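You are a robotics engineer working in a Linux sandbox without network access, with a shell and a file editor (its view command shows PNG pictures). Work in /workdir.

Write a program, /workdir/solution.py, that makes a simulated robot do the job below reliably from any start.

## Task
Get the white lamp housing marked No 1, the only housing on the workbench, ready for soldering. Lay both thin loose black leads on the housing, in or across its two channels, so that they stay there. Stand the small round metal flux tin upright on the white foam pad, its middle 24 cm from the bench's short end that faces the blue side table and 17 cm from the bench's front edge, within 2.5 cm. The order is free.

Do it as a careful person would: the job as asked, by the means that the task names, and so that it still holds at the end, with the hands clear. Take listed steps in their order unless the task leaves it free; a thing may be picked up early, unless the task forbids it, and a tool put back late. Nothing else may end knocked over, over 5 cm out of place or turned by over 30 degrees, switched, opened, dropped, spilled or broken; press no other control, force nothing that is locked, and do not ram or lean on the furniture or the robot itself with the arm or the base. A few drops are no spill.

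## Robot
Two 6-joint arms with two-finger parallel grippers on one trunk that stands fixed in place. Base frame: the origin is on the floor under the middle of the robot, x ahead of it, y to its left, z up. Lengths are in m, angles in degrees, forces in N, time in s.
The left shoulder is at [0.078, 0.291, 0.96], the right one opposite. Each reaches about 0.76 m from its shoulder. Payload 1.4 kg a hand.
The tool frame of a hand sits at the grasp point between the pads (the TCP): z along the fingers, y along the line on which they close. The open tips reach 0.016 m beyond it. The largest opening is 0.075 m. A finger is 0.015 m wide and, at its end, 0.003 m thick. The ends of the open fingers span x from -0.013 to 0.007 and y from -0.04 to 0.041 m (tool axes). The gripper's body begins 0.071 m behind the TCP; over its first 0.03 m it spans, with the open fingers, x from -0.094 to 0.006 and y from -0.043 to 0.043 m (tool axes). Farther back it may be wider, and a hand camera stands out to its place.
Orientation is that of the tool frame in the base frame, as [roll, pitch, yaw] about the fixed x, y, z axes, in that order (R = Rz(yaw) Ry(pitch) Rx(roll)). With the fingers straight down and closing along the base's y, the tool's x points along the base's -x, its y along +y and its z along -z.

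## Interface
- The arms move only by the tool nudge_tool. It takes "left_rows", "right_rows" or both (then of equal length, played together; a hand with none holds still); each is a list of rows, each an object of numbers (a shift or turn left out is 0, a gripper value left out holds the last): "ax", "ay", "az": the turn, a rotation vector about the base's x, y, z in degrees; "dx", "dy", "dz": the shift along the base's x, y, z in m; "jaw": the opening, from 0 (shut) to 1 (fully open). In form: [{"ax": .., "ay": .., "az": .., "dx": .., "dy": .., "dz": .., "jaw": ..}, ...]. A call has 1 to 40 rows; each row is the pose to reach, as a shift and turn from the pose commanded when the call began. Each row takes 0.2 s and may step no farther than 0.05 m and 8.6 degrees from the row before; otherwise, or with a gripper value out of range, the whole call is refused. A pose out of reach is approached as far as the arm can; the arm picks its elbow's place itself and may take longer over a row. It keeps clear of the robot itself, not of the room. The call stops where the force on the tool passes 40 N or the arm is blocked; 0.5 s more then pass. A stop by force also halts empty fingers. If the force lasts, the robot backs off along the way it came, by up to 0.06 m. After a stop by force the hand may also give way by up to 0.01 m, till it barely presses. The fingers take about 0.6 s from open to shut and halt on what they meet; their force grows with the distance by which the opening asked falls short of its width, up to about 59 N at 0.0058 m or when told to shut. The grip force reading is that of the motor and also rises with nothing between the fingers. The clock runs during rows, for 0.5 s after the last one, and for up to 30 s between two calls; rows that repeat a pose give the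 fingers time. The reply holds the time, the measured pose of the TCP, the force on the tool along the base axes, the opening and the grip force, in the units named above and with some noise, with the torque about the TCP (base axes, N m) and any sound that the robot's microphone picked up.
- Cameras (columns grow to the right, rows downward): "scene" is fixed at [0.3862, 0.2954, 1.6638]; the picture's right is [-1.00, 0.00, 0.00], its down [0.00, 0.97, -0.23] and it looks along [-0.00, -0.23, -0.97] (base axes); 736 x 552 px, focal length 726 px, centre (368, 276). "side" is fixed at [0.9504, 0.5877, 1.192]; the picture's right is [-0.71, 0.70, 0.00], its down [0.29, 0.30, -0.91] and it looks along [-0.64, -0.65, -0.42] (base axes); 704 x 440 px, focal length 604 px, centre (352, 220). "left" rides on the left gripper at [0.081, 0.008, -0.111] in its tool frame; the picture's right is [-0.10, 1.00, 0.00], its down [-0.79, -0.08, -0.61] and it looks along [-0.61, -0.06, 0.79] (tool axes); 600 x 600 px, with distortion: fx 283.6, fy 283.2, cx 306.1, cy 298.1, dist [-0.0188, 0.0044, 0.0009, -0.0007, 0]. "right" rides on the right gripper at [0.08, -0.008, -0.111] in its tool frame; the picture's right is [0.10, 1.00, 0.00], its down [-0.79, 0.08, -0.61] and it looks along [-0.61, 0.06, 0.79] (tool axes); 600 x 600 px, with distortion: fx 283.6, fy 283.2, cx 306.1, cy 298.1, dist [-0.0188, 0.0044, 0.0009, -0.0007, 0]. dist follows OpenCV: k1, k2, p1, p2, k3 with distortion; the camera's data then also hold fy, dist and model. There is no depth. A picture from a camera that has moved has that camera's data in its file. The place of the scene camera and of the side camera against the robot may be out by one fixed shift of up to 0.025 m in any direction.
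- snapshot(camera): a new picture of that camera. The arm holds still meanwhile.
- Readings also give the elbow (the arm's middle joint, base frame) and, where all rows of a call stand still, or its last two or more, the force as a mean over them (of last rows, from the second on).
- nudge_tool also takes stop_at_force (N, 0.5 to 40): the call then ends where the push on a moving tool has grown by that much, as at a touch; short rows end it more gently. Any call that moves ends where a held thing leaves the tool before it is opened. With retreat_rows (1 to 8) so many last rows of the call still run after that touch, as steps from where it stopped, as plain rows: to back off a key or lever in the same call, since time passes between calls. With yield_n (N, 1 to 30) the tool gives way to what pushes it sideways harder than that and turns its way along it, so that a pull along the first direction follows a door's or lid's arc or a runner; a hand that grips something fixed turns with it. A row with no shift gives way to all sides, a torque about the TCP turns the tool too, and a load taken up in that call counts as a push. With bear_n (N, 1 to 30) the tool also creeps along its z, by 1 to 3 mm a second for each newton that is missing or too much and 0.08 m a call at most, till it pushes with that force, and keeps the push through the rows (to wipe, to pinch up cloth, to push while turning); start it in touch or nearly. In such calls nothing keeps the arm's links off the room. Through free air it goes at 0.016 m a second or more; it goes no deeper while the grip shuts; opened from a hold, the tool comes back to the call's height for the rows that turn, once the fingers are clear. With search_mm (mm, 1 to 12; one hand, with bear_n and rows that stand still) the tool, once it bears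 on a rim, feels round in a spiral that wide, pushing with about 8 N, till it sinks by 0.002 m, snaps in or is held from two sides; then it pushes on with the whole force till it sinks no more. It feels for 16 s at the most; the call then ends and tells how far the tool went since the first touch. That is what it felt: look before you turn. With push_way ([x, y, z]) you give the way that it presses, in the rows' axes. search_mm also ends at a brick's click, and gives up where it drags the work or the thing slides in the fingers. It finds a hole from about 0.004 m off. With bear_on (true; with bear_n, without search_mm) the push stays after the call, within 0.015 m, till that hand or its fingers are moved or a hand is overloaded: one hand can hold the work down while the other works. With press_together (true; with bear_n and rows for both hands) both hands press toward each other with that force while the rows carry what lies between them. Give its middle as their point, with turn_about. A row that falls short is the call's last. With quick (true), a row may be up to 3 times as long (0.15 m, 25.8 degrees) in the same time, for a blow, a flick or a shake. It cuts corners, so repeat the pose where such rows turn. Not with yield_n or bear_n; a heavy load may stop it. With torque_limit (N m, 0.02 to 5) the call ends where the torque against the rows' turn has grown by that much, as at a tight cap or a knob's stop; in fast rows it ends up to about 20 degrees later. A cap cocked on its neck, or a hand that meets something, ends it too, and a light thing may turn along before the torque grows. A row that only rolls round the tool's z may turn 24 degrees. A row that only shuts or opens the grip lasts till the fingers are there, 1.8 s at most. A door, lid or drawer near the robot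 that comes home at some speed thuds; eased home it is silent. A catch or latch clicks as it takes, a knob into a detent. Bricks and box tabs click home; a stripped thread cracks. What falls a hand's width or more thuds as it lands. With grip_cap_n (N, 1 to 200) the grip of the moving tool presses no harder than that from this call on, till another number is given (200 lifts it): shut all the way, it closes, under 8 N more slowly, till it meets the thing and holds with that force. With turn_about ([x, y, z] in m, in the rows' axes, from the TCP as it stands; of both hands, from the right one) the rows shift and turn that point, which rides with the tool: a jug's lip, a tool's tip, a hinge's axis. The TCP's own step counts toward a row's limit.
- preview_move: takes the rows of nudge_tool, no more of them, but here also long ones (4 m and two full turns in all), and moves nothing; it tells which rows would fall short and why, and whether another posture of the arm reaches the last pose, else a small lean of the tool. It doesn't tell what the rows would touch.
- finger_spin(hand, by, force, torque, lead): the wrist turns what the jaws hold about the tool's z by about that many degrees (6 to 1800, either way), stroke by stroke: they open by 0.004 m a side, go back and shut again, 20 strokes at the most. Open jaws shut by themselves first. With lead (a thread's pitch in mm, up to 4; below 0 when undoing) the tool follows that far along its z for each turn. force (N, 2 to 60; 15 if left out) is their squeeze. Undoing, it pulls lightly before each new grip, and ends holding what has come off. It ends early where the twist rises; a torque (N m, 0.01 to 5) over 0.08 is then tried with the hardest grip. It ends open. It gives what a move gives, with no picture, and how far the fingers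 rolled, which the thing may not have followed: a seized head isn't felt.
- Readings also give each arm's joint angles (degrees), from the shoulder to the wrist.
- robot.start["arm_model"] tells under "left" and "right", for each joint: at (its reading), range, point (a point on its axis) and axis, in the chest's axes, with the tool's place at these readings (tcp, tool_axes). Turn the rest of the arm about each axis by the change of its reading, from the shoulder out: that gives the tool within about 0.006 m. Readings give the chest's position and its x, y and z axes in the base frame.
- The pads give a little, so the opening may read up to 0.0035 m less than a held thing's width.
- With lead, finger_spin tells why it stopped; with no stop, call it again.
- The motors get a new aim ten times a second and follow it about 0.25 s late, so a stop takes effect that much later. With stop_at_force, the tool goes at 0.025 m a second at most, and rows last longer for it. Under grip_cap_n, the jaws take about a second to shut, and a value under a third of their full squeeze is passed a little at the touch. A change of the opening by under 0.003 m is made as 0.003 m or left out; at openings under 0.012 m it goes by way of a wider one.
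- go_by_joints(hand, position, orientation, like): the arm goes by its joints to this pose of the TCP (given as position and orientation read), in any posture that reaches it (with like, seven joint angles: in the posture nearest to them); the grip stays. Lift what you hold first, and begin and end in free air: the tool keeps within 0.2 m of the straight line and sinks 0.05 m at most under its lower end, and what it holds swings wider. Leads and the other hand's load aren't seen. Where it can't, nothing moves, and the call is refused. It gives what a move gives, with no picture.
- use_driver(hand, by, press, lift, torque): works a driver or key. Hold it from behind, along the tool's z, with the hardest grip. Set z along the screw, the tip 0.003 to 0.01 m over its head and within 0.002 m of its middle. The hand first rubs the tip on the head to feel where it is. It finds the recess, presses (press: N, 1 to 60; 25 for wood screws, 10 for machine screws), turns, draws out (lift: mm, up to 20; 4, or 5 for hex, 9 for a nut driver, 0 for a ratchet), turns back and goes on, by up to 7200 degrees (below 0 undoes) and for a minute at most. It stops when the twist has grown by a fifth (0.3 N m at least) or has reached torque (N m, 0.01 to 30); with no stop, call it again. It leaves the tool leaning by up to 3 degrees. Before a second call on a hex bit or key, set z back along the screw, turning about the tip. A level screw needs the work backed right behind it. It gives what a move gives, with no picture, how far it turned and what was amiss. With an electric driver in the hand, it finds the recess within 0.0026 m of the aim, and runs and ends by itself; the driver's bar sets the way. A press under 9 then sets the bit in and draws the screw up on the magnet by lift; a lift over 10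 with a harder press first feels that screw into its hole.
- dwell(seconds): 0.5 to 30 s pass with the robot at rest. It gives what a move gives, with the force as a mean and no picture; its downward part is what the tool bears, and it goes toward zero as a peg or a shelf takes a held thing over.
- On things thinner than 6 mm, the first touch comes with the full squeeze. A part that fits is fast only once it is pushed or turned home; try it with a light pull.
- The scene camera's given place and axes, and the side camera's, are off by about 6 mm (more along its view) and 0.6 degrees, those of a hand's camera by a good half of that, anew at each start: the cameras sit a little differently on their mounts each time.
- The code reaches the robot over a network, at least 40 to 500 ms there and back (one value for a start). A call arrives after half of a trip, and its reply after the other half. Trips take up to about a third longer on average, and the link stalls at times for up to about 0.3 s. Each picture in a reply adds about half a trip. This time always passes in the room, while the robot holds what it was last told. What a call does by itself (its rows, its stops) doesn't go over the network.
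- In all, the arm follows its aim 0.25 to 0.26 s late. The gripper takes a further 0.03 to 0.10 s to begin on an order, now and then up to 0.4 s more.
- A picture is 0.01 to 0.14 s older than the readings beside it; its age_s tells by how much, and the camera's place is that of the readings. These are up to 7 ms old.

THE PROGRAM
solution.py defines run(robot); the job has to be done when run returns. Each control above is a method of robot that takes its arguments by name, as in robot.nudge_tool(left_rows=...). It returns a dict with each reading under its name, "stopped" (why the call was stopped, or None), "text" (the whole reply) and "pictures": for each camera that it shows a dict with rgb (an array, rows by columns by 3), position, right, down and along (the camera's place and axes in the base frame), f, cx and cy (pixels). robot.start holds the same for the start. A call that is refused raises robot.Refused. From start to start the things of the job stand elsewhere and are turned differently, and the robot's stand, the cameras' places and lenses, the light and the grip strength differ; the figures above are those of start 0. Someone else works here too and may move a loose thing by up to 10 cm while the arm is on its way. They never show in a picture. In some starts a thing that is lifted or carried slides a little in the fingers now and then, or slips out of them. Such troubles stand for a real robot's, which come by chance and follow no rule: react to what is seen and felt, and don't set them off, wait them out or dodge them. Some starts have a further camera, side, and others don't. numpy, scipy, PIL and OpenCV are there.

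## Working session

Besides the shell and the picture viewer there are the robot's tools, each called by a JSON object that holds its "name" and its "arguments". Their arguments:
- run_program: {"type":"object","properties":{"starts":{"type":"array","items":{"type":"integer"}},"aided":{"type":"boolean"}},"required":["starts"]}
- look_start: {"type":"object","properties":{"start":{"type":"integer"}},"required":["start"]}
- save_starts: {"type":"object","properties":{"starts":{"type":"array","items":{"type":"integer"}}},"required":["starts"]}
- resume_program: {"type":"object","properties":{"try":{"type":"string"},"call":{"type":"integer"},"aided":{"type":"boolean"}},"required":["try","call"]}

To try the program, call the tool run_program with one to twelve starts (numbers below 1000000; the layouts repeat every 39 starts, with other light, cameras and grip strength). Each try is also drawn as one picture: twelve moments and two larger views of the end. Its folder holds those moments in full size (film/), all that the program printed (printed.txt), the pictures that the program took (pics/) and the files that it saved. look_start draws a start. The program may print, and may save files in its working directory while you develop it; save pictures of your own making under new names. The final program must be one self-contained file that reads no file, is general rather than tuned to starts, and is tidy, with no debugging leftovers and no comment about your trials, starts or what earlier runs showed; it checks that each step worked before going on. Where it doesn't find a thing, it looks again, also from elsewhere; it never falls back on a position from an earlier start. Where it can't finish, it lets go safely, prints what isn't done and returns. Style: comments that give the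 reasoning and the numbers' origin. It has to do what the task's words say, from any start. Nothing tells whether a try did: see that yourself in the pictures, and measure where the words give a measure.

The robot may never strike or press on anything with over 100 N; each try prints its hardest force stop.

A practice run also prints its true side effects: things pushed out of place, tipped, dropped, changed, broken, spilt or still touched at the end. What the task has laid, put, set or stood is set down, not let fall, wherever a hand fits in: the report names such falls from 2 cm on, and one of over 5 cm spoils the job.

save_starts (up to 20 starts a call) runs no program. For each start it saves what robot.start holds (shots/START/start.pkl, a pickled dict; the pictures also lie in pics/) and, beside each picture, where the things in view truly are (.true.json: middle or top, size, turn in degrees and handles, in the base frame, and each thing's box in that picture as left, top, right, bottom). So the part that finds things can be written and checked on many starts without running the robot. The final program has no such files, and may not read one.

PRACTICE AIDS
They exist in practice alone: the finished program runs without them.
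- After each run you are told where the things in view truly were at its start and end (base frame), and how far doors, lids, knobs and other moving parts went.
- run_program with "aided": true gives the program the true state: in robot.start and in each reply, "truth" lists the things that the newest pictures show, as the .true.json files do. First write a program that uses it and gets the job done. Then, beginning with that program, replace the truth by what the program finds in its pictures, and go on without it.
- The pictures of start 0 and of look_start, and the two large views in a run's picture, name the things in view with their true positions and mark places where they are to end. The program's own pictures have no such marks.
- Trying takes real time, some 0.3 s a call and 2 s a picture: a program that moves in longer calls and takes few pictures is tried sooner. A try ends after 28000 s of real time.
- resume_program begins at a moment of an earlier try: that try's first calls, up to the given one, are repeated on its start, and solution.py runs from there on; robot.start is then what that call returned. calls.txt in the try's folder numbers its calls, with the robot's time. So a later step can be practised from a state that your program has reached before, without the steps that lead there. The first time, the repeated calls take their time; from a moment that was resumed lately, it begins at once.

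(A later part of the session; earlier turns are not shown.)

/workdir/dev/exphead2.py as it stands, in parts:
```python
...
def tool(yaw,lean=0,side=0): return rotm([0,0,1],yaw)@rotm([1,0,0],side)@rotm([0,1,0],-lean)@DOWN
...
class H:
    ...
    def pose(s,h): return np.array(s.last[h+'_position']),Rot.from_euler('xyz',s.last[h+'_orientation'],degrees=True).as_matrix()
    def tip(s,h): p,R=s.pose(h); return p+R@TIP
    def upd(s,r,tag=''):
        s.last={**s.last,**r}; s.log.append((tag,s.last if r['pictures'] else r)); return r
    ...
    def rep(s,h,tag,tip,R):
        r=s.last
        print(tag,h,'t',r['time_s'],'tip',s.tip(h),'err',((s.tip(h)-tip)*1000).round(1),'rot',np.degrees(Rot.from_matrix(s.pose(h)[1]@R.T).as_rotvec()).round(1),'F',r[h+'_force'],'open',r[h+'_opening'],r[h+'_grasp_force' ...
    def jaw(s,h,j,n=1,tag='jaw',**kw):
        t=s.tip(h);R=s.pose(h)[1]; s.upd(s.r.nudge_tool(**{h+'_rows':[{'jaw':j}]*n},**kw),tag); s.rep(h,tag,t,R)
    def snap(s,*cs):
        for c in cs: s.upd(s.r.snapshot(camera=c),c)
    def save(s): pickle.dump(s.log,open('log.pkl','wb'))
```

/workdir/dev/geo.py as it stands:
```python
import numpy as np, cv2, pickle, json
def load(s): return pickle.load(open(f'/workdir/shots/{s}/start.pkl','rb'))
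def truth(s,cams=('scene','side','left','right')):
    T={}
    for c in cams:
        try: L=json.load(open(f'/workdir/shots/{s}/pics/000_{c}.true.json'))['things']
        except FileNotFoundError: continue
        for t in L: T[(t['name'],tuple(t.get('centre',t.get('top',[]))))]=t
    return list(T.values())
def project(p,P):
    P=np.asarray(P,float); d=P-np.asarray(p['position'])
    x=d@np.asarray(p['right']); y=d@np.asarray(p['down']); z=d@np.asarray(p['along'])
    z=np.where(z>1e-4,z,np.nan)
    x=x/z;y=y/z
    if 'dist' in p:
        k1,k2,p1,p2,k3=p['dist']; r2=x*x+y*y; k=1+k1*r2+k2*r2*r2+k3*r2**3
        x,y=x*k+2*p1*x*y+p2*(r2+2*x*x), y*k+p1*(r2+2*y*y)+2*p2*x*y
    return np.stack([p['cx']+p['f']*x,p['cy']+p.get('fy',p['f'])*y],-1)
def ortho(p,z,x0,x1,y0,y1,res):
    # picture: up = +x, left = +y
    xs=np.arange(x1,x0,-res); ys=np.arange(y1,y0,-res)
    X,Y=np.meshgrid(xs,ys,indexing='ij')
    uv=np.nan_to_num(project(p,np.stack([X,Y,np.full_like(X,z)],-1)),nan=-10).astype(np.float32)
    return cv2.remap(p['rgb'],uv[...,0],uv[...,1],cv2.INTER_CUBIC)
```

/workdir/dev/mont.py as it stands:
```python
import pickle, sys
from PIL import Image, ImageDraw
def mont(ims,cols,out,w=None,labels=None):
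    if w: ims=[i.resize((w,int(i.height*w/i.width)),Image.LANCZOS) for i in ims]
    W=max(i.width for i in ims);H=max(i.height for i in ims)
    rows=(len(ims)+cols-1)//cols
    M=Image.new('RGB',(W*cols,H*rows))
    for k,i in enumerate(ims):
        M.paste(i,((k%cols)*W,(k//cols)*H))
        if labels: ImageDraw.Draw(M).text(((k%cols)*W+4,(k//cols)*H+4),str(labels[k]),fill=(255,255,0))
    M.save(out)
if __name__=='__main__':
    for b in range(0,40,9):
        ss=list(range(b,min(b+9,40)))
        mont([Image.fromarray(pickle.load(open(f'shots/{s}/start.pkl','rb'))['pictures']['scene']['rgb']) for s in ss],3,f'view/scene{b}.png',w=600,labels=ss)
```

```bash
cd /workdir; cat runs/005_start0/log.txt | cut -c1-170; cat > dev/show.py <<'E'
import pickle,sys,glob
sys.path.insert(0,'/workdir/dev')
from mont import mont
from PIL import Image
# usage: show.py run cam(s) cols width [first last]
run,cams,cols,w=sys.argv[1],sys.argv[2].split(','),int(sys.argv[3]),int(sys.argv[4])
fs=[f for f in sorted(glob.glob(f'/workdir/runs/{run}/pics/*.png')) if f.split('_')[-1][:-4] in cams and '/000_' not in f]
if len(sys.argv)>5: fs=fs[int(sys.argv[5]):int(sys.argv[6])]
mont([Image.open(f) for f in fs],cols,'/workdir/view/a.png',w=w,labels=[f.split('/')[-1] for f in fs])
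E
python3 dev/show.py 005_start0 left 4 450 0 12
```

```text
 right t 2.8 tip [ 0.2998 -0.3514  0.9988] err [-0.2 -1.4 -1.2] rot [-0.5 -0.3 -0.1] F [-3.6, 1.1, -2.1] open 0.0749 0.0 stop None
 left t 5.4 tip [0.5443 0.2292 0.8838] err [-0.7 -0.8  3.8] rot [ 0.  -0.1  0.1] F [-11.2, 1.4, -1.0] open 0.026 0.1 stop None
 left t 6.8 tip [0.5471 0.2288 0.8134] err [ 2.1 -1.2  3.4] rot [-0.1 -0.7  0.1] F [-0.9, 0.2, 2.1] open 0.026 0.2 stop None
 left t 8.0 tip [0.5448 0.2304 0.7791] err [-0.2  0.4 -0.9] rot [ 0.1 -0.1 -0.3] F [-0.9, -0.2, 1.9] open 0.026 0.1 stop None
down left t 8.9 tip [0.5414 0.2308 0.7685] err [-3.6  0.8 -4.6] rot [ 0.2  1.1 -0. ] F [-5.5, 1.3, 0.9] open 0.026 0.0 stop None
down left t 9.7 tip [0.5505 0.2289 0.7671] err [ 5.5 -1.1  4.6] rot [-0.2 -1.  -0.1] F [3.9, -1.0, 0.4] open 0.026 0.1 stop None
down left t 10.5 tip [0.5474 0.2299 0.7638] err [ 2.4 -0.1  2.7] rot [-0.2 -0.4  0.1] F [6.9, -1.9, 2.1] open 0.026 0.1 stop None
down left t 11.4 tip [0.5473 0.2298 0.7631] err [ 2.3 -0.2  5.3] rot [-0.2 -0.4  0. ] F [1.3, -1.0, 4.4] open 0.026 0.0 stop None
down left t 12.2 tip [0.5472 0.2294 0.7626] err [ 2.2 -0.6  5.5] rot [-0.1 -0.4  0.1] F [0.1, -0.9, 6.4] open 0.026 0.1 stop None
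jaw left t 13.5 tip [0.548  0.2305 0.7628] err [0.8 1.1 0.2] rot [ 0.3 -0.1  0. ] F [0.3, -0.4, 5.7] open 0.0026 59.3 stop None
up left t 14.6 tip [0.5311 0.2337 0.7696] err [-16.9   3.2 -33.3] rot [0.6 3.6 0.1] F [-0.5, -0.8, -4.3] open 0.0026 58.8 stop None
 left t 16.3 tip [0.5512 0.2306 0.8657] err [3.2 0.2 2.9] rot [ 0.1 -0.4  0. ] F [2.6, -1.0, -2.0] open 0.0026 59.3 stop None
 left t 18.9 tip [ 0.4478 -0.0223  0.8732] err [ 3.8 -2.3 13.2] rot [-1.1 -1.3 -0.3] F [-7.2, 6.9, -2.8] open 0.0026 58.7 stop None
 left t 20.2 tip [ 0.4445 -0.0214  0.8343] err [ 0.5 -1.4  4.3] rot [-0.1 -0.3  0.1] F [-3.6, 2.1, 2.3] open 0.0026 58.9 stop None
down left t 21.2 tip [ 0.4443 -0.0199  0.8274] err [ 0.3  0.1 -0.9] rot [-0.  -0.2  0.1] F [0.4, 0.0, 1.6] open 0.0026 59.0 stop None
down left t 22.0 tip [ 0.4432 -0.0187  0.8202] err [-0.8  1.3 -1.2] rot [0.4 0.5 0.1] F [-6.5, 6.5, 0.6] open 0.0026 59.2 stop None
down left t 22.8 tip [ 0.4458 -0.0215  0.8157] err [ 1.8 -1.5  1.5] rot [-0.3 -0.4  0.1] F [4.8, -3.1, 1.7] open 0.0026 58.9 stop None
down left t 23.6 tip [ 0.4454 -0.0222  0.815 ] err [ 1.4 -2.2  5.3] rot [-0.4 -0.5 -0.4] F [0.3, 0.4, 4.9] open 0.0026 59.1 stop None
jaw left t 25.1 tip [ 0.4457 -0.0214  0.8159] err [0.3 0.8 0.9] rot [-0.  -0.1  0.1] F [0.6, -0.4, -0.1] open 0.0146 0.0 stop None
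 left t 26.3 tip [ 0.4368 -0.0141  0.867 ] err [ -7.2   5.9 -23. ] rot [ 1.6  2.  -0.1] F [-4.1, 3.0, -3.4] open 0.0146 0.1 stop None
 left t 28.4 tip [0.5614 0.1149 0.8969] err [ 6.4 -5.1 16.9] rot [-1.  -2.6 -0.2] F [1.5, 0.1, 1.1] open 0.0265 0.2 stop None
 left t 29.8 tip [0.5546 0.1187 0.808 ] err [-0.4 -1.3 -2. ] rot [0.5 1.  0. ] F [5.5, -3.0, 2.2] open 0.0265 0.0 stop None
 left t 30.7 tip [0.5493 0.1219 0.7738] err [-5.7  1.9 -6.2] rot [0.5 1.4 0.3] F [-0.9, -0.2, 0.6] open 0.0265 0.1 stop None
down left t 31.6 tip [0.5556 0.1209 0.7659] err [ 0.6  0.9 -1.9] rot [ 0.1 -0.3 -0.2] F [5.2, -2.3, -1.0] open 0.0265 0.1 stop None
down left t 32.5 tip [0.5561 0.1206 0.7647] err [1.1 0.6 4.8] rot [-0.  -0.4 -0.1] F [5.3, -3.2, 2.6] open 0.0265 0.1 stop None
down left t 33.2 tip [0.5577 0.1192 0.765 ] err [ 2.7 -0.8  6.3] rot [-0.2 -0.6  0. ] F [-1.4, 0.6, 0.5] open 0.0265 0.1 stop None
down left t 34.0 tip [0.5586 0.1189 0.7639] err [ 3.6 -1.1  4.9] rot [-0.4 -0.7  0.1] F [-3.3, 0.6, 2.8] open 0.0265 0.0 stop None
down left t 34.9 tip [0.5577 0.1179 0.7634] err [ 2.7 -2.1  5.5] rot [-0.4 -0.9 -0.2] F [-10.6, 3.7, 5.9] open 0.0265 0.1 stop None
jaw left t 36.1 tip [0.5591 0.1178 0.7637] err [ 1.4 -0.1  0.3] rot [-0.2 -0.2  0.1] F [-2.6, 0.5, 3.8] open 0.0026 59.4 stop None
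up left t 37.3 tip [0.5513 0.1218 0.7908] err [ -7.8   3.9 -12.9] rot [0.5 1.7 0.3] F [-8.8, 2.9, -0.7] open 0.0026 59.1 stop None
 left t 39.0 tip [0.5569 0.1188 0.8552] err [-2.2  0.9 -8.5] rot [0.5 1.1 0.1] F [12.0, -4.0, 1.9] open 0.0026 58.7 stop None
 left t 41.2 tip [ 0.4481 -0.074   0.8667] err [4.1 1.  6.7] rot [-0.9 -1.   0.2] F [-10.0, 9.7, -1.4] open 0.0026 59.1 stop None
 left t 42.5 tip [ 0.4443 -0.0756  0.8335] err [ 0.3 -0.6  3.5] rot [ 0.2  0.2 -0.1] F [-2.0, 1.7, 1.4] open 0.0026 59.3 stop None
down left t 43.4 tip [ 0.4416 -0.0735  0.8162] err [ -2.4   1.5 -11.3] rot [0.7 0.6 0. ] F [6.2, -6.8, 1.5] open 0.0026 59.2 stop None
down left t 44.2 tip [ 0.443  -0.0756  0.8157] err [-1.  -0.6  5.5] rot [ 0.1 -0.   0. ] F [-2.6, 2.1, 1.9] open 0.0026 58.5 stop None
down left t 45.0 tip [ 0.4434 -0.0756  0.8158] err [-0.6 -0.6  6.1] rot [-0.3 -0.4 -0.1] F [7.8, -8.9, 4.1] open 0.0026 58.8 stop None
down left t 45.8 tip [ 0.4441 -0.0749  0.8147] err [0.1 0.1 4.9] rot [-0.2 -0.3  0. ] F [-8.5, 7.8, 1.8] open 0.0026 59.6 stop None
jaw left t 47.9 tip [ 0.4445 -0.0743  0.8159] err [0.4 0.6 1.2] rot [-0.  -0.1 -0. ] F [-0.3, 0.1, 0.4] open 0.0146 0.0 stop None
 left t 49.3 tip [ 0.4449 -0.0757  0.877 ] err [  0.9  -0.7 -13. ] rot [-0.1  0.2 -0.1] F [-4.7, 4.4, 0.2] open 0.0146 0.0 stop None
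 left t 53.9 tip [0.3474 0.4503 0.9483] err [-2.6  0.3 -1.7] rot [ 0.4 -0.   0.1] F [-2.1, -1.1, -2.0] open 0.0146 0.1 stop None
 right t 56.9 tip [ 0.5223 -0.1238  0.938 ] err [-2.1 -1.8  3. ] rot [-0.1  0.4 -0.2] F [-7.2, -1.6, -1.1] open 0.0213 0.0 stop None
 right t 58.3 tip [ 0.5414 -0.1054  0.8709] err [2.9 2.5 5.9] rot [ 0.2 -0.6  0.4] F [0.7, -0.9, 2.1] open 0.0213 0.0 stop None
 right t 59.4 tip [ 0.5468 -0.0949  0.8232] err [-5.9 -1.1 -6.8] rot [-0.4  0.8  0.2] F [-1.8, -1.6, 0.5] open 0.0213 0.2 stop None
 right t 60.3 tip [ 0.5595 -0.0876  0.8069] err [-0.2 -0.8 -0.1] rot [0.1 0.1 0.3] F [-7.2, -3.9, 0.8] open 0.0213 0.1 stop None
```

View /workdir/view/a.png

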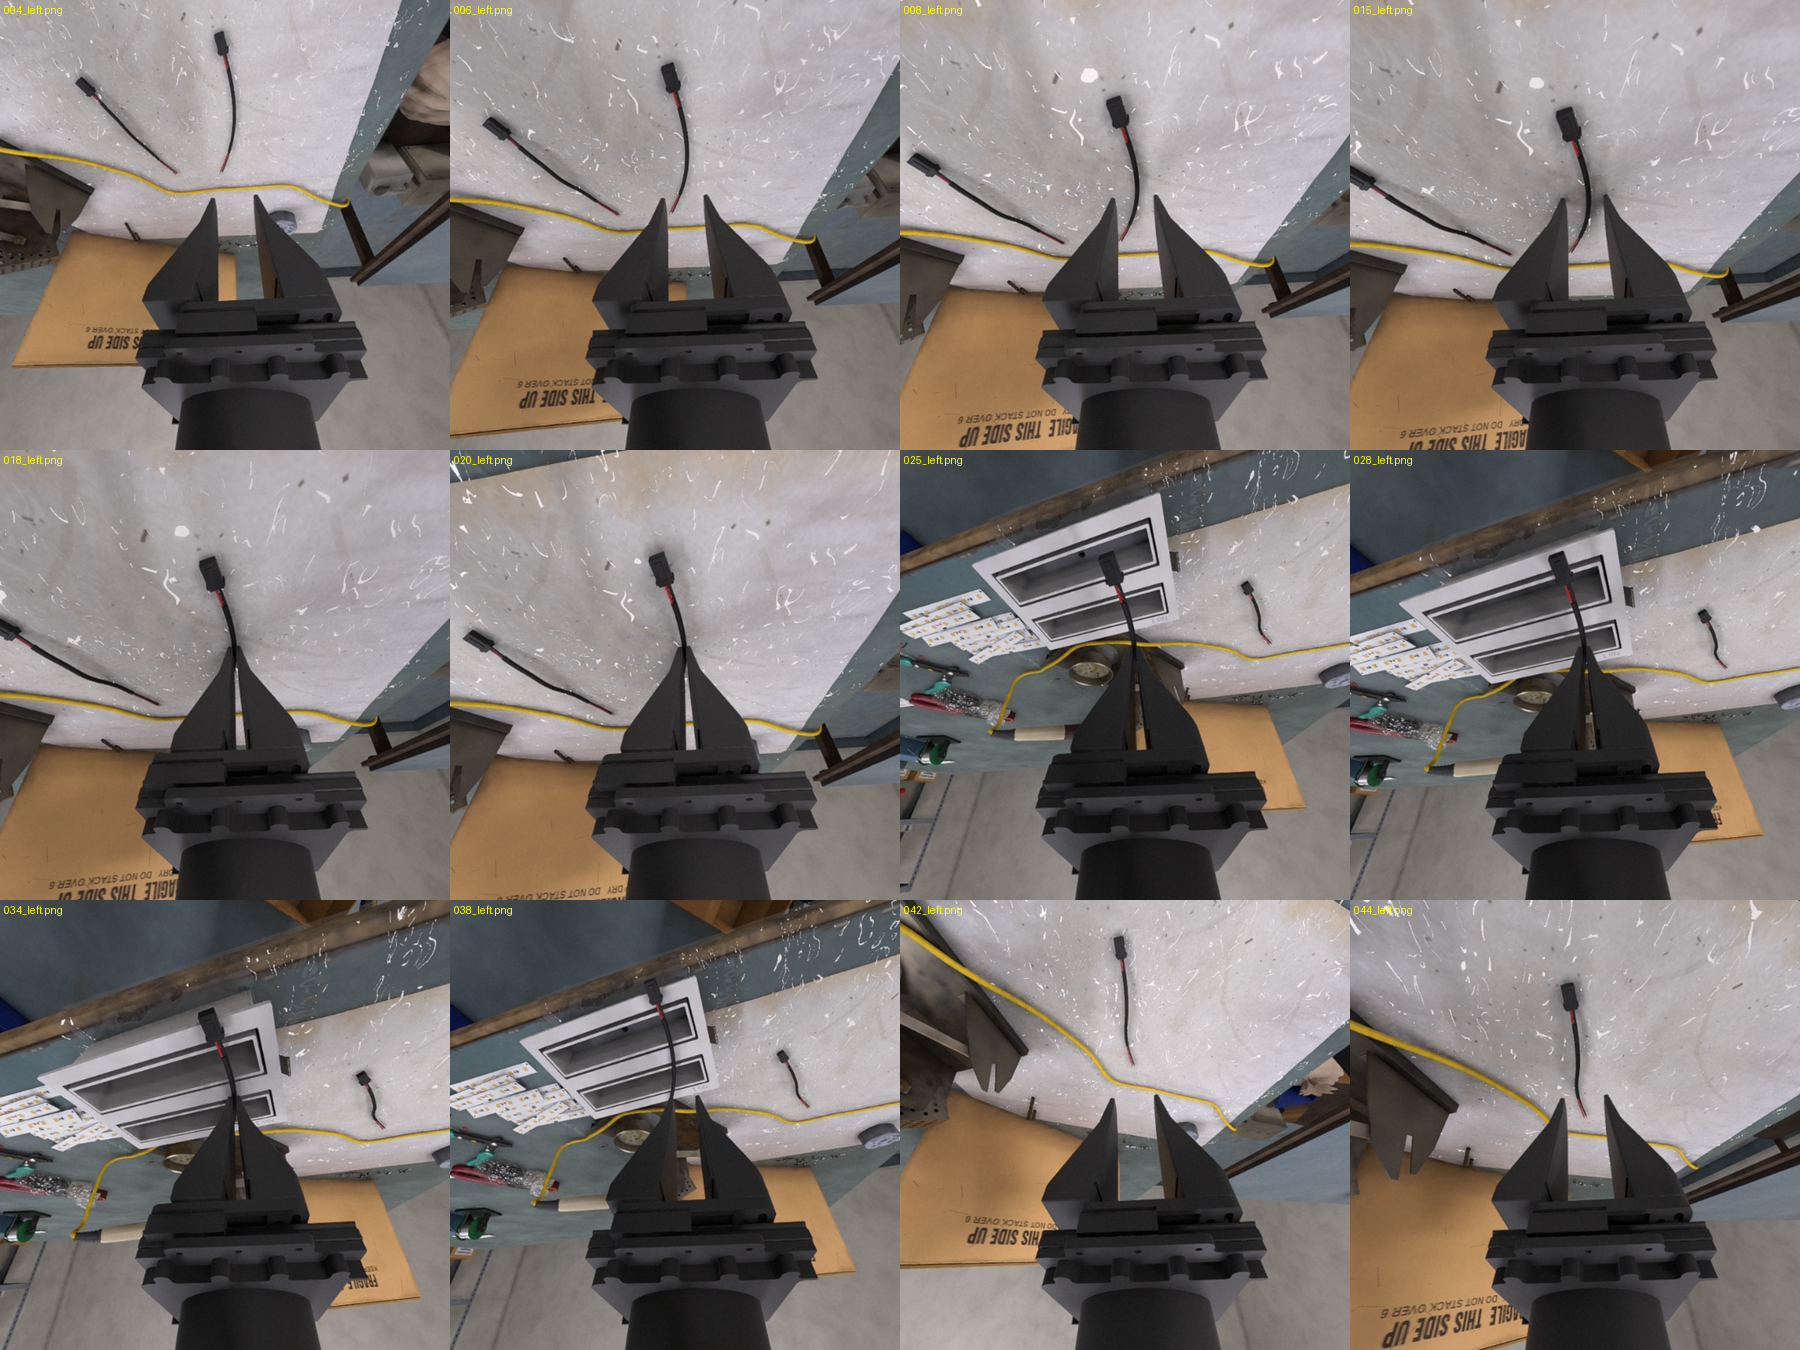

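```bash
cd /workdir; python3 - <<'E'
import sys,glob; sys.path.insert(0,'dev')
from mont import mont
from PIL import Image
fs=sorted(glob.glob('runs/005_start0/pics/*_right.png'))[1:]
ims=[Image.open(f).crop((150,50,450,350)).resize((600,600),Image.BICUBIC) for f in fs]
ims.append(Image.open(sorted(glob.glob('runs/005_start0/pics/*_side.png'))[-1]).crop((90,90,390,390)).resize((600,600),Image.BICUBIC))
ims.append(Image.open(sorted(glob.glob('runs/005_start0/pics/*_scene.png'))[-1]).crop((100,0,400,300)).resize((600,600),Image.BICUBIC))
mont(ims,3,'view/a.png',w=520)
E
tail -3 runs/005_start0/calls.txt
```

```text
78 60.4 s snapshot
79 60.5 s snapshot
80 60.7 s snapshot
```

View /workdir/view/a.png

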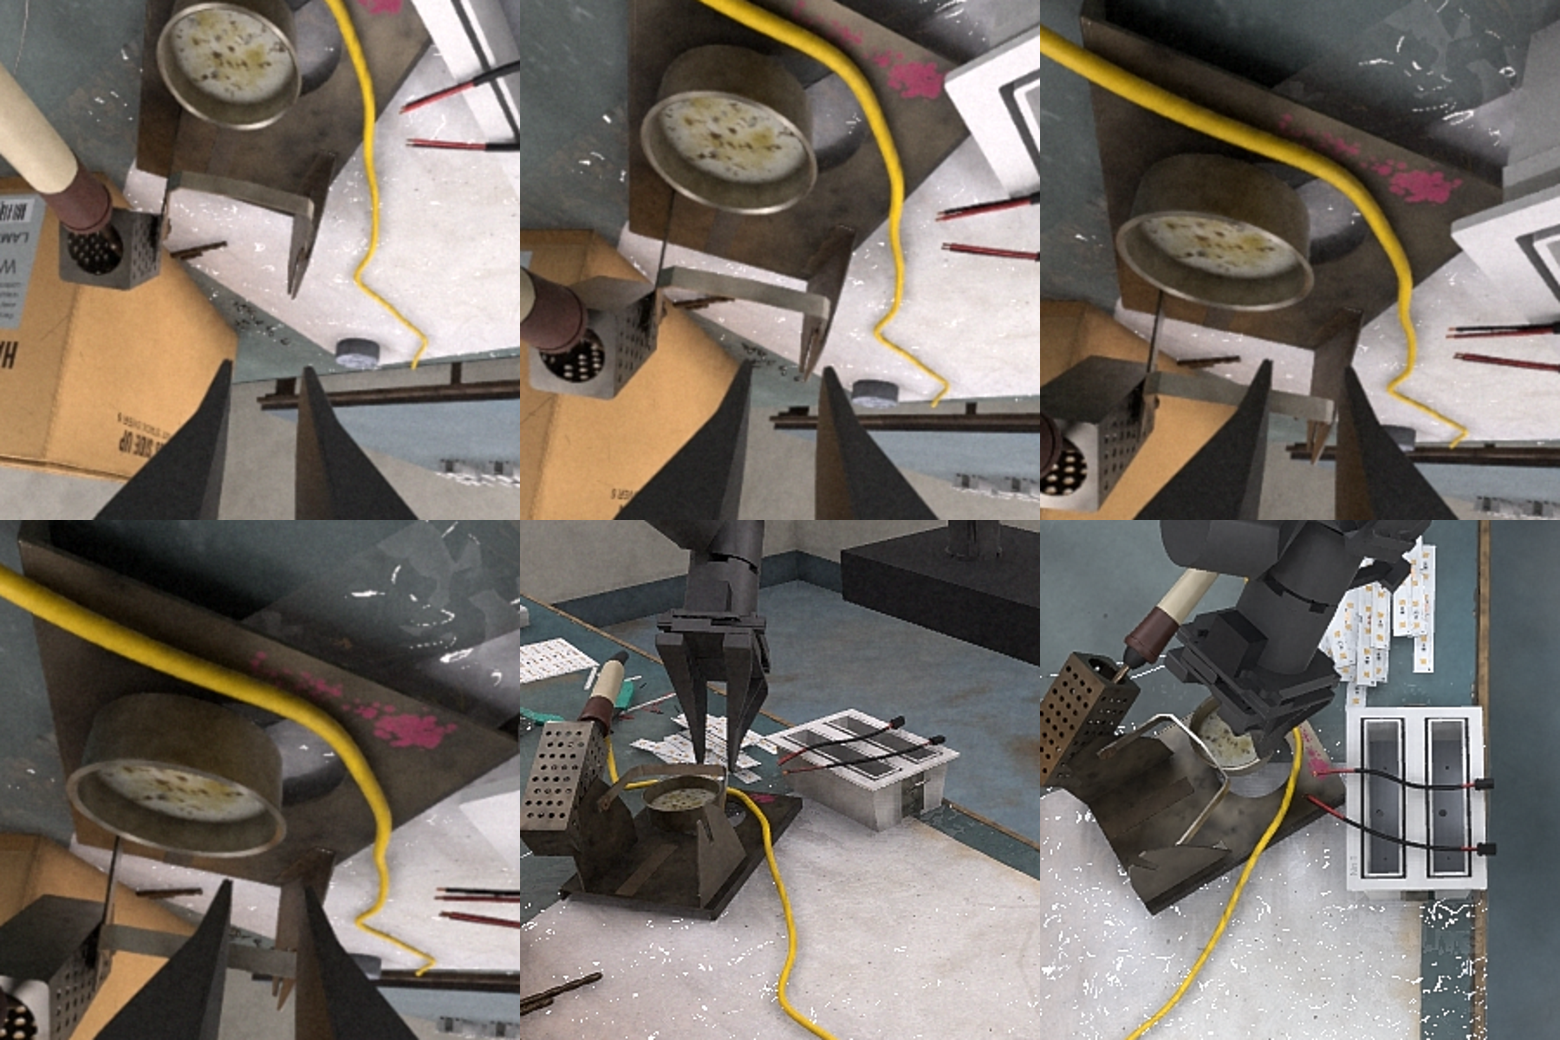

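```bash
cd /workdir; cat dev/exphead2.py > solution.py; cat >> solution.py <<'E'
def rel(h,hand,d,R0=None,R1=None,step=0.02,tag='rel',**kw):
    d=np.array(d,float); rv=np.zeros(3) if R0 is None else np.degrees(Rot.from_matrix(R1@R0.T).as_rotvec())
    n=max(1,int(np.ceil(max(np.linalg.norm(d)/step,np.linalg.norm(rv)/6))))
    rows=[dict(zip(('dx','dy','dz','ax','ay','az'),map(float,np.r_[d,rv]*(i+1)/n))) for i in range(n)]
    t=h.tip(hand)+d; R=h.pose(hand)[1] if R1 is None else R1
    h.upd(h.r.nudge_tool(**{hand+'_rows':rows},**kw),tag); h.rep(hand,tag,t,R)
    for t in h.last['truth']:
        if t['name']=='flux tin': print('     tin',t['centre'],t['tilt'],t['foot_top_z'],file=h.f)
def run(robot):
    h=H(robot); R=tool(45,43)
    rel(h,'right',[0,0,-0.010]); h.snap('right')
    rel(h,'right',[0,0,-0.009]); h.snap('right','side')
    h.jaw('right',0,grip_cap_n=30); h.snap('right','side')
    rel(h,'right',[0,0,0.025]); h.snap('right','side')
    rel(h,'right',[-0.02,-0.012,0.02]); h.snap('right','side')
    rel(h,'right',[0,0,0.03]); h.snap('right','side')
    t=h.tip('right'); R1=tool(20,43)
    rel(h,'right',[0.53-t[0],0.13-t[1],0],R,R1,step=0.03); h.snap('right','side')
    t=h.tip('right'); rel(h,'right',[0,0,0.80-t[2]]); h.snap('right','side')
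    for k in range(4): rel(h,'right',[0,0,-0.008]); h.snap('right')
    h.jaw('right',0.25); h.snap('right','side')
    rel(h,'right',[0,0,0.08]); h.snap('right','side')
    h.save()
E
```

```text
(no output)
```

{"name": "resume_program", "arguments": {"try": "005_start0", "call": 77, "aided": true}}

```text
start 0: the program ran to its end; ended at 79 s after 37 calls; force stops 0; side effects: none; picture: runs/006_start0/film.png
truly, at the start (base frame, m): connector lead middle [0.565, 0.125, 0.767], turned 47.0 degrees; lamp housing middle [0.444, -0.05, 0.786], turned -88.0 degrees; connector lead middle [0.558, 0.222, 0.764], turned -4.0 degrees; flux tin middle [0.582, -0.109, 0.783], turned -70.0 degrees; white foam pad top [0.56, 0.21, 0.762], turned -90.0 degrees; led strip middle [0.443, -0.23, 0.761], turned -90.0 degrees; led strip middle [0.492, -0.196, 0.761], turned 87.0 degrees; led strip middle [0.478, -0.222, 0.762], turned -91.0 degrees; led strip middle [0.487, -0.217, 0.766], turned -90.0 degrees; led strip middle [0.452, -0.26, 0.763], turned 94.0 degrees; led strip middle [0.461, -0.261, 0.764], turned -88.0 degrees; led strip middle [0.478, -0.248, 0.766], turned -90.0 degrees; led strip middle [0.503, -0.221, 0.763], turned 89.0 degrees; led strip middle [0.516, -0.219, 0.761], turned -90.0 degrees; led strip middle [0.526, -0.216, 0.763], turned -92.0 degrees; led strip middle [0.518, -0.231, 0.765], turned 106.0 degrees
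truly, at the end (base frame, m): connector lead middle [0.453, -0.062, 0.812], turned 19.0 degrees; lamp housing middle [0.444, -0.05, 0.786], turned -88.0 degrees; connector lead middle [0.454, -0.029, 0.812], turned -13.0 degrees; flux tin middle [0.586, -0.112, 0.783], turned -64.0 degrees; white foam pad top [0.56, 0.21, 0.762], turned -90.0 degrees; soldering iron cord middle [0.603, 0.172, 0.652]; soldering iron stand middle [0.617, -0.079, 0.821], turned -57.0 degrees; drill bit middle [0.759, 0.026, 0.764], turned -9.0 degrees; broken drill bit middle [0.773, 0.031, 0.764], turned -7.0 degrees; steel bench block middle [0.752, 0.301, 0.773], turned -90.0 degrees; soldering iron middle [0.626, -0.15, 0.861], turned 52.0 degrees; led strip middle [0.492, -0.196, 0.761], turned 87.0 degrees; led strip middle [0.526, -0.216, 0.763], turned -92.0 degrees; solder piece middle [0.726, -0.154, 0.761], turned -90.0 degrees; led strip middle [0.487, -0.217, 0.766], turned -90.0 degrees; led strip middle [0.516, -0.219, 0.761], turned -90.0 degrees
truly, parts that move: wire stripper handle turns from 38 (shut) to 0 (open) degrees: -0 at the start, -0 to -0 on the way, -0 at the end; housing carton front flap turns from 0 (shut) to 130 (open) degrees: -0 at the start, -0 to -0 on the way, -0 at the end
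```

```bash
cd /workdir; cut -c1-170 runs/006_start0/log.txt | head -16; python3 - <<'E'
import sys,glob; sys.path.insert(0,'dev')
from mont import mont
from PIL import Image
fs=sorted(glob.glob('runs/006_start0/pics/*_right.png')); print([f[-13:] for f in fs])
fs=[f for f in fs if int(f[-13:-10])>80][:4] or fs[1:5]
ims=[Image.open(f).crop((200,130,400,330)).resize((450,450),Image.BICUBIC) for f in fs]
mont(ims,4,'view/a.png')
E
```

```text
rel right t 61.1 tip [ 0.5611 -0.0862  0.7984] err [1.7 1.3 1.5] rot [ 0.  -0.1  0. ] F [-3.1, -2.4, 1.7] open 0.0213 0.0 stop None
     tin [0.582, -0.109, 0.783] 0 [0.772, 0.795]
rel right t 62.1 tip [ 0.5636 -0.0854  0.7905] err [2.5 0.8 1. ] rot [ 0.1 -0.3 -0. ] F [-0.7, -1.1, 1.2] open 0.0213 0.0 stop None
     tin [0.582, -0.109, 0.783] 0 [0.772, 0.795]
jaw right t 64.0 tip [ 0.5649 -0.0847  0.7912] err [1.3 0.7 0.7] rot [ 0.2 -0.2 -0.2] F [-2.7, -1.8, 1.0] open 0.0 7.0 stop None
rel right t 65.3 tip [ 0.5599 -0.0869  0.7992] err [ -5.   -2.3 -17. ] rot [-0.5  1.5 -0.1] F [0.1, -0.3, -4.1] open 0.0 6.7 stop None
     tin [0.586, -0.112, 0.783] 0 [0.772, 0.795]
rel right t 66.6 tip [ 0.5471 -0.094   0.8282] err [7.2 4.9 8.9] rot [ 0.5 -1.1 -0. ] F [3.8, 3.0, -1.1] open 0.0 7.0 stop None
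     tin [0.586, -0.112, 0.783] 0 [0.772, 0.795]
rel right t 67.8 tip [ 0.5402 -0.0966  0.8504] err [-6.9 -2.6 -7.7] rot [-0.4  1.1 -0.1] F [-3.9, -0.7, -2.6] open 0.0 6.9 stop None
     tin [0.586, -0.112, 0.783] 0 [0.772, 0.795]
rel right t 70.4 tip [0.5366 0.1264 0.8689] err [ 6.6 -3.6 18.5] rot [ 0.6 -0.7  0.5] F [-9.8, -12.9, -1.2] open 0.0 6.9 stop None
     tin [0.586, -0.112, 0.783] 0 [0.772, 0.795]
rel right t 72.3 tip [0.5368 0.1287 0.8002] err [0.2 2.3 0.2] rot [-0.1  0.2 -0.1] F [4.8, 4.9, -0.1] open 0.0 7.4 stop None
     tin [0.586, -0.112, 0.783] 0 [0.772, 0.795]
rel right t 73.4 tip [0.5373 0.1293 0.796 ] err [0.6 0.6 3.8] rot [ 0.2 -0.2 -0.1] F [2.9, 2.2, 1.6] open 0.0 7.1 stop None
['090_right.png', '092_right.png', '095_right.png', '099_right.png', '102_right.png', '105_right.png', '109_right.png', '112_right.png', '115_right.png', '117_right.png', '119_right.png', '122_right.png', '124_right.png', '127_right.png']
```

View /workdir/view/a.png

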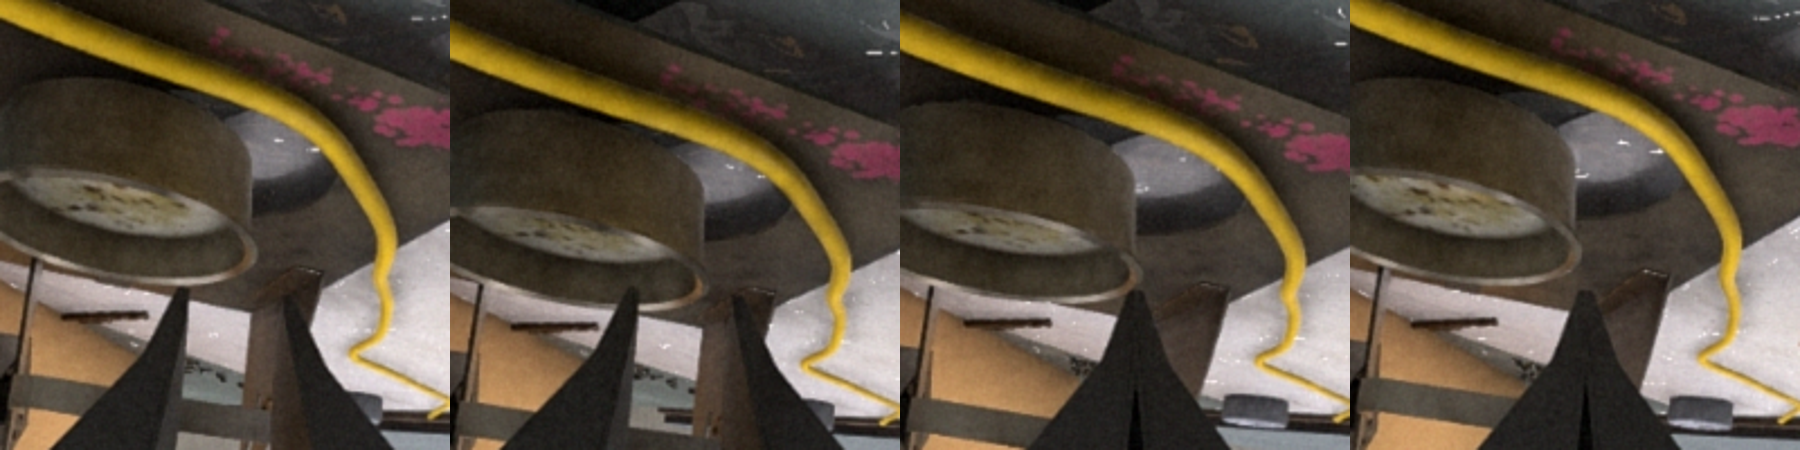

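```bash
cd /workdir; sed -i "s/rel(h,'right',\[0,0,-0.009\]); h.snap('right','side')/rel(h,'right',[0,0,-0.009]); rel(h,'right',[0,0,-0.005]); h.snap('right'); rel(h,'right',[0,0,-0.003]); h.snap('right')/; s/,grip_cap_n=30//; s/,'side')/)/" solution.py; grep -n "0.005" solution.py
```

```text
42:    rel(h,'right',[0,0,-0.009]); rel(h,'right',[0,0,-0.005]); h.snap('right'); rel(h,'right',[0,0,-0.003]); h.snap('right')
```

{"name": "resume_program", "arguments": {"try": "005_start0", "call": 77, "aided": true}}

```text
start 0: the program ran to its end; ended at 80 s after 31 calls; force stops 0; side effects: none; picture: runs/007_start0/film.png
truly, at the start (base frame, m): connector lead middle [0.565, 0.125, 0.767], turned 47.0 degrees; lamp housing middle [0.444, -0.05, 0.786], turned -88.0 degrees; connector lead middle [0.558, 0.222, 0.764], turned -4.0 degrees; flux tin middle [0.582, -0.109, 0.783], turned -70.0 degrees; white foam pad top [0.56, 0.21, 0.762], turned -90.0 degrees; led strip middle [0.443, -0.23, 0.761], turned -90.0 degrees; led strip middle [0.492, -0.196, 0.761], turned 87.0 degrees; led strip middle [0.478, -0.222, 0.762], turned -91.0 degrees; led strip middle [0.487, -0.217, 0.766], turned -90.0 degrees; led strip middle [0.452, -0.26, 0.763], turned 94.0 degrees; led strip middle [0.461, -0.261, 0.764], turned -88.0 degrees; led strip middle [0.478, -0.248, 0.766], turned -90.0 degrees; led strip middle [0.503, -0.221, 0.763], turned 89.0 degrees; led strip middle [0.516, -0.219, 0.761], turned -90.0 degrees; led strip middle [0.526, -0.216, 0.763], turned -92.0 degrees; led strip middle [0.518, -0.231, 0.765], turned 106.0 degrees
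truly, at the end (base frame, m): connector lead middle [0.453, -0.062, 0.812], turned 19.0 degrees; lamp housing middle [0.444, -0.05, 0.786], turned -88.0 degrees; connector lead middle [0.454, -0.029, 0.812], turned -13.0 degrees; flux tin middle [0.561, -0.101, 0.784], turned -54.0 degrees; white foam pad top [0.56, 0.21, 0.762], turned -90.0 degrees; soldering iron cord middle [0.604, 0.172, 0.652]; soldering iron stand middle [0.617, -0.079, 0.821], turned -57.0 degrees; drill bit middle [0.759, 0.026, 0.764], turned -9.0 degrees; broken drill bit middle [0.773, 0.031, 0.764], turned -7.0 degrees; steel bench block middle [0.752, 0.301, 0.773], turned -90.0 degrees; soldering iron middle [0.626, -0.15, 0.861], turned 52.0 degrees; led strip middle [0.492, -0.196, 0.761], turned 87.0 degrees; led strip middle [0.526, -0.216, 0.763], turned -92.0 degrees; solder piece middle [0.726, -0.154, 0.761], turned -90.0 degrees; led strip middle [0.487, -0.217, 0.766], turned -90.0 degrees; led strip middle [0.516, -0.219, 0.761], turned -90.0 degrees
```

```bash
cd /workdir; cut -c1-170 runs/007_start0/log.txt | head -16; python3 - <<'E'
import sys,glob; sys.path.insert(0,'dev')
from mont import mont
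from PIL import Image
fs=sorted(glob.glob('runs/007_start0/pics/*_right.png'))
fs=fs[1:7]
ims=[Image.open(f).crop((180,110,400,330)).resize((450,450),Image.BICUBIC) for f in fs]
mont(ims,3,'view/a.png',labels=[f[-13:] for f in fs])
E
```

```text
rel right t 61.1 tip [ 0.5611 -0.0862  0.7984] err [1.7 1.3 1.5] rot [ 0.  -0.1  0. ] F [-3.1, -2.4, 1.7] open 0.0213 0.0 stop None
     tin [0.582, -0.109, 0.783] 0 [0.772, 0.795]
rel right t 62.1 tip [ 0.5636 -0.0854  0.7905] err [2.5 0.8 1. ] rot [ 0.1 -0.3 -0. ] F [-0.7, -1.1, 1.2] open 0.0213 0.0 stop None
     tin [0.582, -0.109, 0.783] 0 [0.772, 0.795]
rel right t 62.9 tip [ 0.5642 -0.085   0.7865] err [0.6 0.4 1. ] rot [-0.   0.   0.1] F [-1.4, -1.7, 2.1] open 0.0213 0.0 stop None
     tin [0.582, -0.109, 0.783] 0 [0.772, 0.795]
rel right t 63.8 tip [ 0.5652 -0.0853  0.7845] err [ 1.1 -0.3  1. ] rot [ 0.1 -0.2 -0.1] F [-5.2, -0.7, 2.6] open 0.0213 0.1 stop None
     tin [0.582, -0.109, 0.783] 0 [0.772, 0.795]
jaw right t 65.0 tip [ 0.5687 -0.0843  0.7856] err [3.4 1.  1.1] rot [ 0.2 -0.7 -0.4] F [-0.7, -1.5, 1.6] open 0.0021 59.0 stop None
rel right t 66.2 tip [ 0.5608 -0.0875  0.7912] err [ -7.9  -3.2 -19.3] rot [-0.7  2.  -0.1] F [0.8, 0.2, -2.7] open 0.0018 59.2 stop None
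     tin [0.582, -0.108, 0.787] 7 [0.77, 0.803]
rel right t 68.1 tip [ 0.5428 -0.0958  0.8159] err [2.1 3.7 4.6] rot [ 0.2 -0.2  0. ] F [-0.5, 0.7, 0.1] open 0.0 43.8 stop stopped in row 2 (right hand): the held thing 
     tin [0.561, -0.101, 0.784] 24 [0.759, 0.81]
rel right t 69.2 tip [ 0.5408 -0.0969  0.8369] err [-2.  -1.1 -9. ] rot [-0.2  0.8 -0.1] F [-0.7, 0.7, -2.9] open 0.0 42.9 stop None
     tin [0.561, -0.101, 0.784] 24 [0.759, 0.81]
rel right t 71.8 tip [0.5345 0.1285 0.853 ] err [ 4.5 -1.5 16.1] rot [ 0.7 -0.1  0.1] F [-10.4, -11.4, 0.0] open 0.0 43.4 stop None
```

View /workdir/view/a.png

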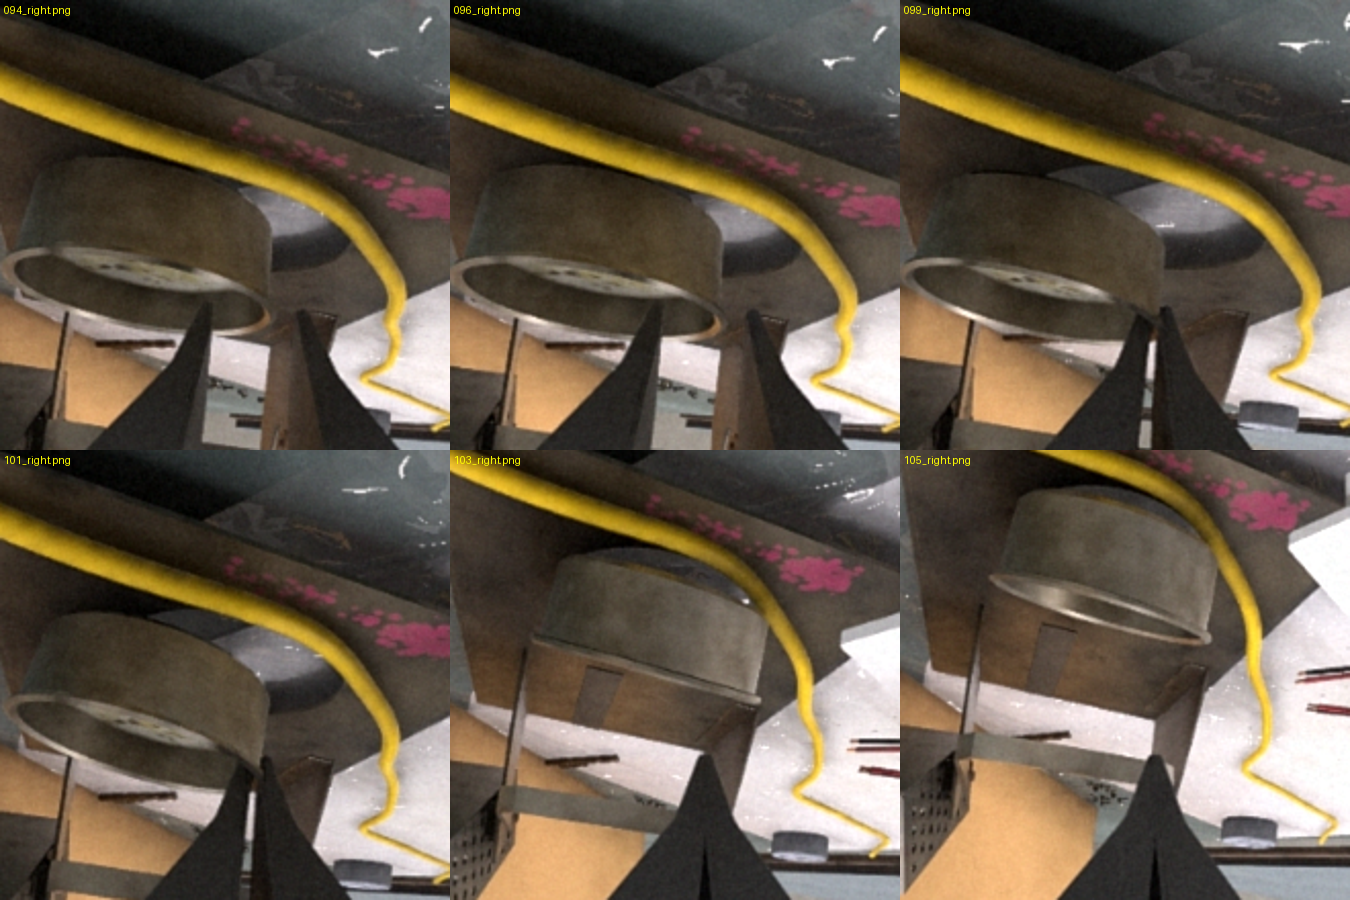

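```bash
cd /workdir; cat > dev/tinfit0.py <<'E'
import sys; sys.path.insert(0,'dev')
from geo import *; from mont import mont
from PIL import Image
from scipy.optimize import minimize
from scipy.ndimage import map_coordinates
from scipy.spatial.transform import Rotation as Rot
np.set_printoptions(precision=4,suppress=True,linewidth=170)
th=np.linspace(0,2*np.pi,90,endpoint=False); E=np.c_[np.cos(th),np.sin(th),0*th]
def ring(x,r,z): return x[:3]+(E*r+[0,0,z])@Rot.from_rotvec([x[3],x[4],0]).as_matrix().T
def fit(p,c):
    g=np.log(cv2.GaussianBlur(p['rgb'].mean(2),(0,0),0.7)+10)
    def sc(x,w):
        uv=project(p,ring(x,0.0315,0)); t=np.roll(uv,-1,0)-np.roll(uv,1,0); n=t[:,::-1]*[1,-1]/np.linalg.norm(t,axis=1)[:,None]
        I=lambda d: map_coordinates(g,(uv+n*d).T[::-1],order=1)
        r=np.minimum(I(0)-I(w),0.4)+np.minimum(I(0)-I(-w),0.4); return -np.maximum(r,0).mean()
    rng=np.random.default_rng(0); S=np.r_[c,0,0]+rng.normal(size=(3000,5))*[.005,.005,.005,.04,.04]
    v=[sc(x,3) for x in S]; u=np.array([.001,.001,.001,.02,.02])
    b=min((minimize(lambda y:sc(y*u,3),S[i]/u,method='Nelder-Mead',options=dict(initial_simplex=S[i]/u+np.r_[np.zeros((1,5)),np.eye(5)])) for i in np.argsort(v)[:8]),key=lambda r:r.fun)
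    return b.x*u,b.fun
ims=[]
L=[r for t,r in pickle.load(open('runs/005_start0/log.pkl','rb')) if 'right' in r['pictures']]+[r for t,r in pickle.load(open('runs/007_start0/log.pkl','rb')) if 'right' in r['pictures']][:3]
for r in L:
    p=r['pictures']['right']; x,f=fit(p,np.array([0.582,-0.109,0.794])); print((x[:3]-[0.582,-0.109,0.794])*1000,np.degrees(x[3:]),round(f,2))
    u,v=project(p,x[:3]); k=4; M=np.array([[k,0,300-k*u],[0,k,250-k*v]]); im=cv2.warpAffine(p['rgb'],M,(600,450),flags=cv2.INTER_CUBIC); im=(255*(im/255.)**0.7).astype(np.uint8)
    for rr,z,col in ((0.0315,0,(255,0,0)),(0.0295,-0.010,(0,255,0)),(0.030,-0.022,(0,255,255))):
        for a in project(p,ring(x,rr,z))[::2]: cv2.circle(im,tuple(np.round(M@[*a,1]).astype(int)),1,col,-1)
    P=np.array(r['right_position']);R=Rot.from_euler('xyz',r['right_orientation'],degrees=True).as_matrix()
    for s in (-1,1):
        a=project(p,P+R@[0.006,s*r['right_opening']/2,0.016]); cv2.circle(im,tuple(np.round(M@[*a,1]).astype(int)),3,(255,0,255),-1)
    ims.append(Image.fromarray(im))
mont([ims[i] for i in (0,1,2,3,4,6)],3,'view/a.png')
E
python3 dev/tinfit0.py
```

```text
[-6.72    3.722  -9.4684] [1.4613 3.979 ] -0.56
[-3.2451  2.9269 -9.0414] [1.3941 3.7515] -0.57
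[-1.3379  1.6934 -8.7861] [1.2919 3.94  ] -0.57
[-0.2092  2.5639 -8.6416] [1.6626 3.1508] -0.55
[ 1.3428  2.5769 -9.2968] [1.8057 3.0385] -0.53
[ 2.485   3.3356 -8.627 ] [2.3149 2.2963] -0.41
[ 2.8636  3.1343 -8.8808] [2.186  2.2455] -0.47
```

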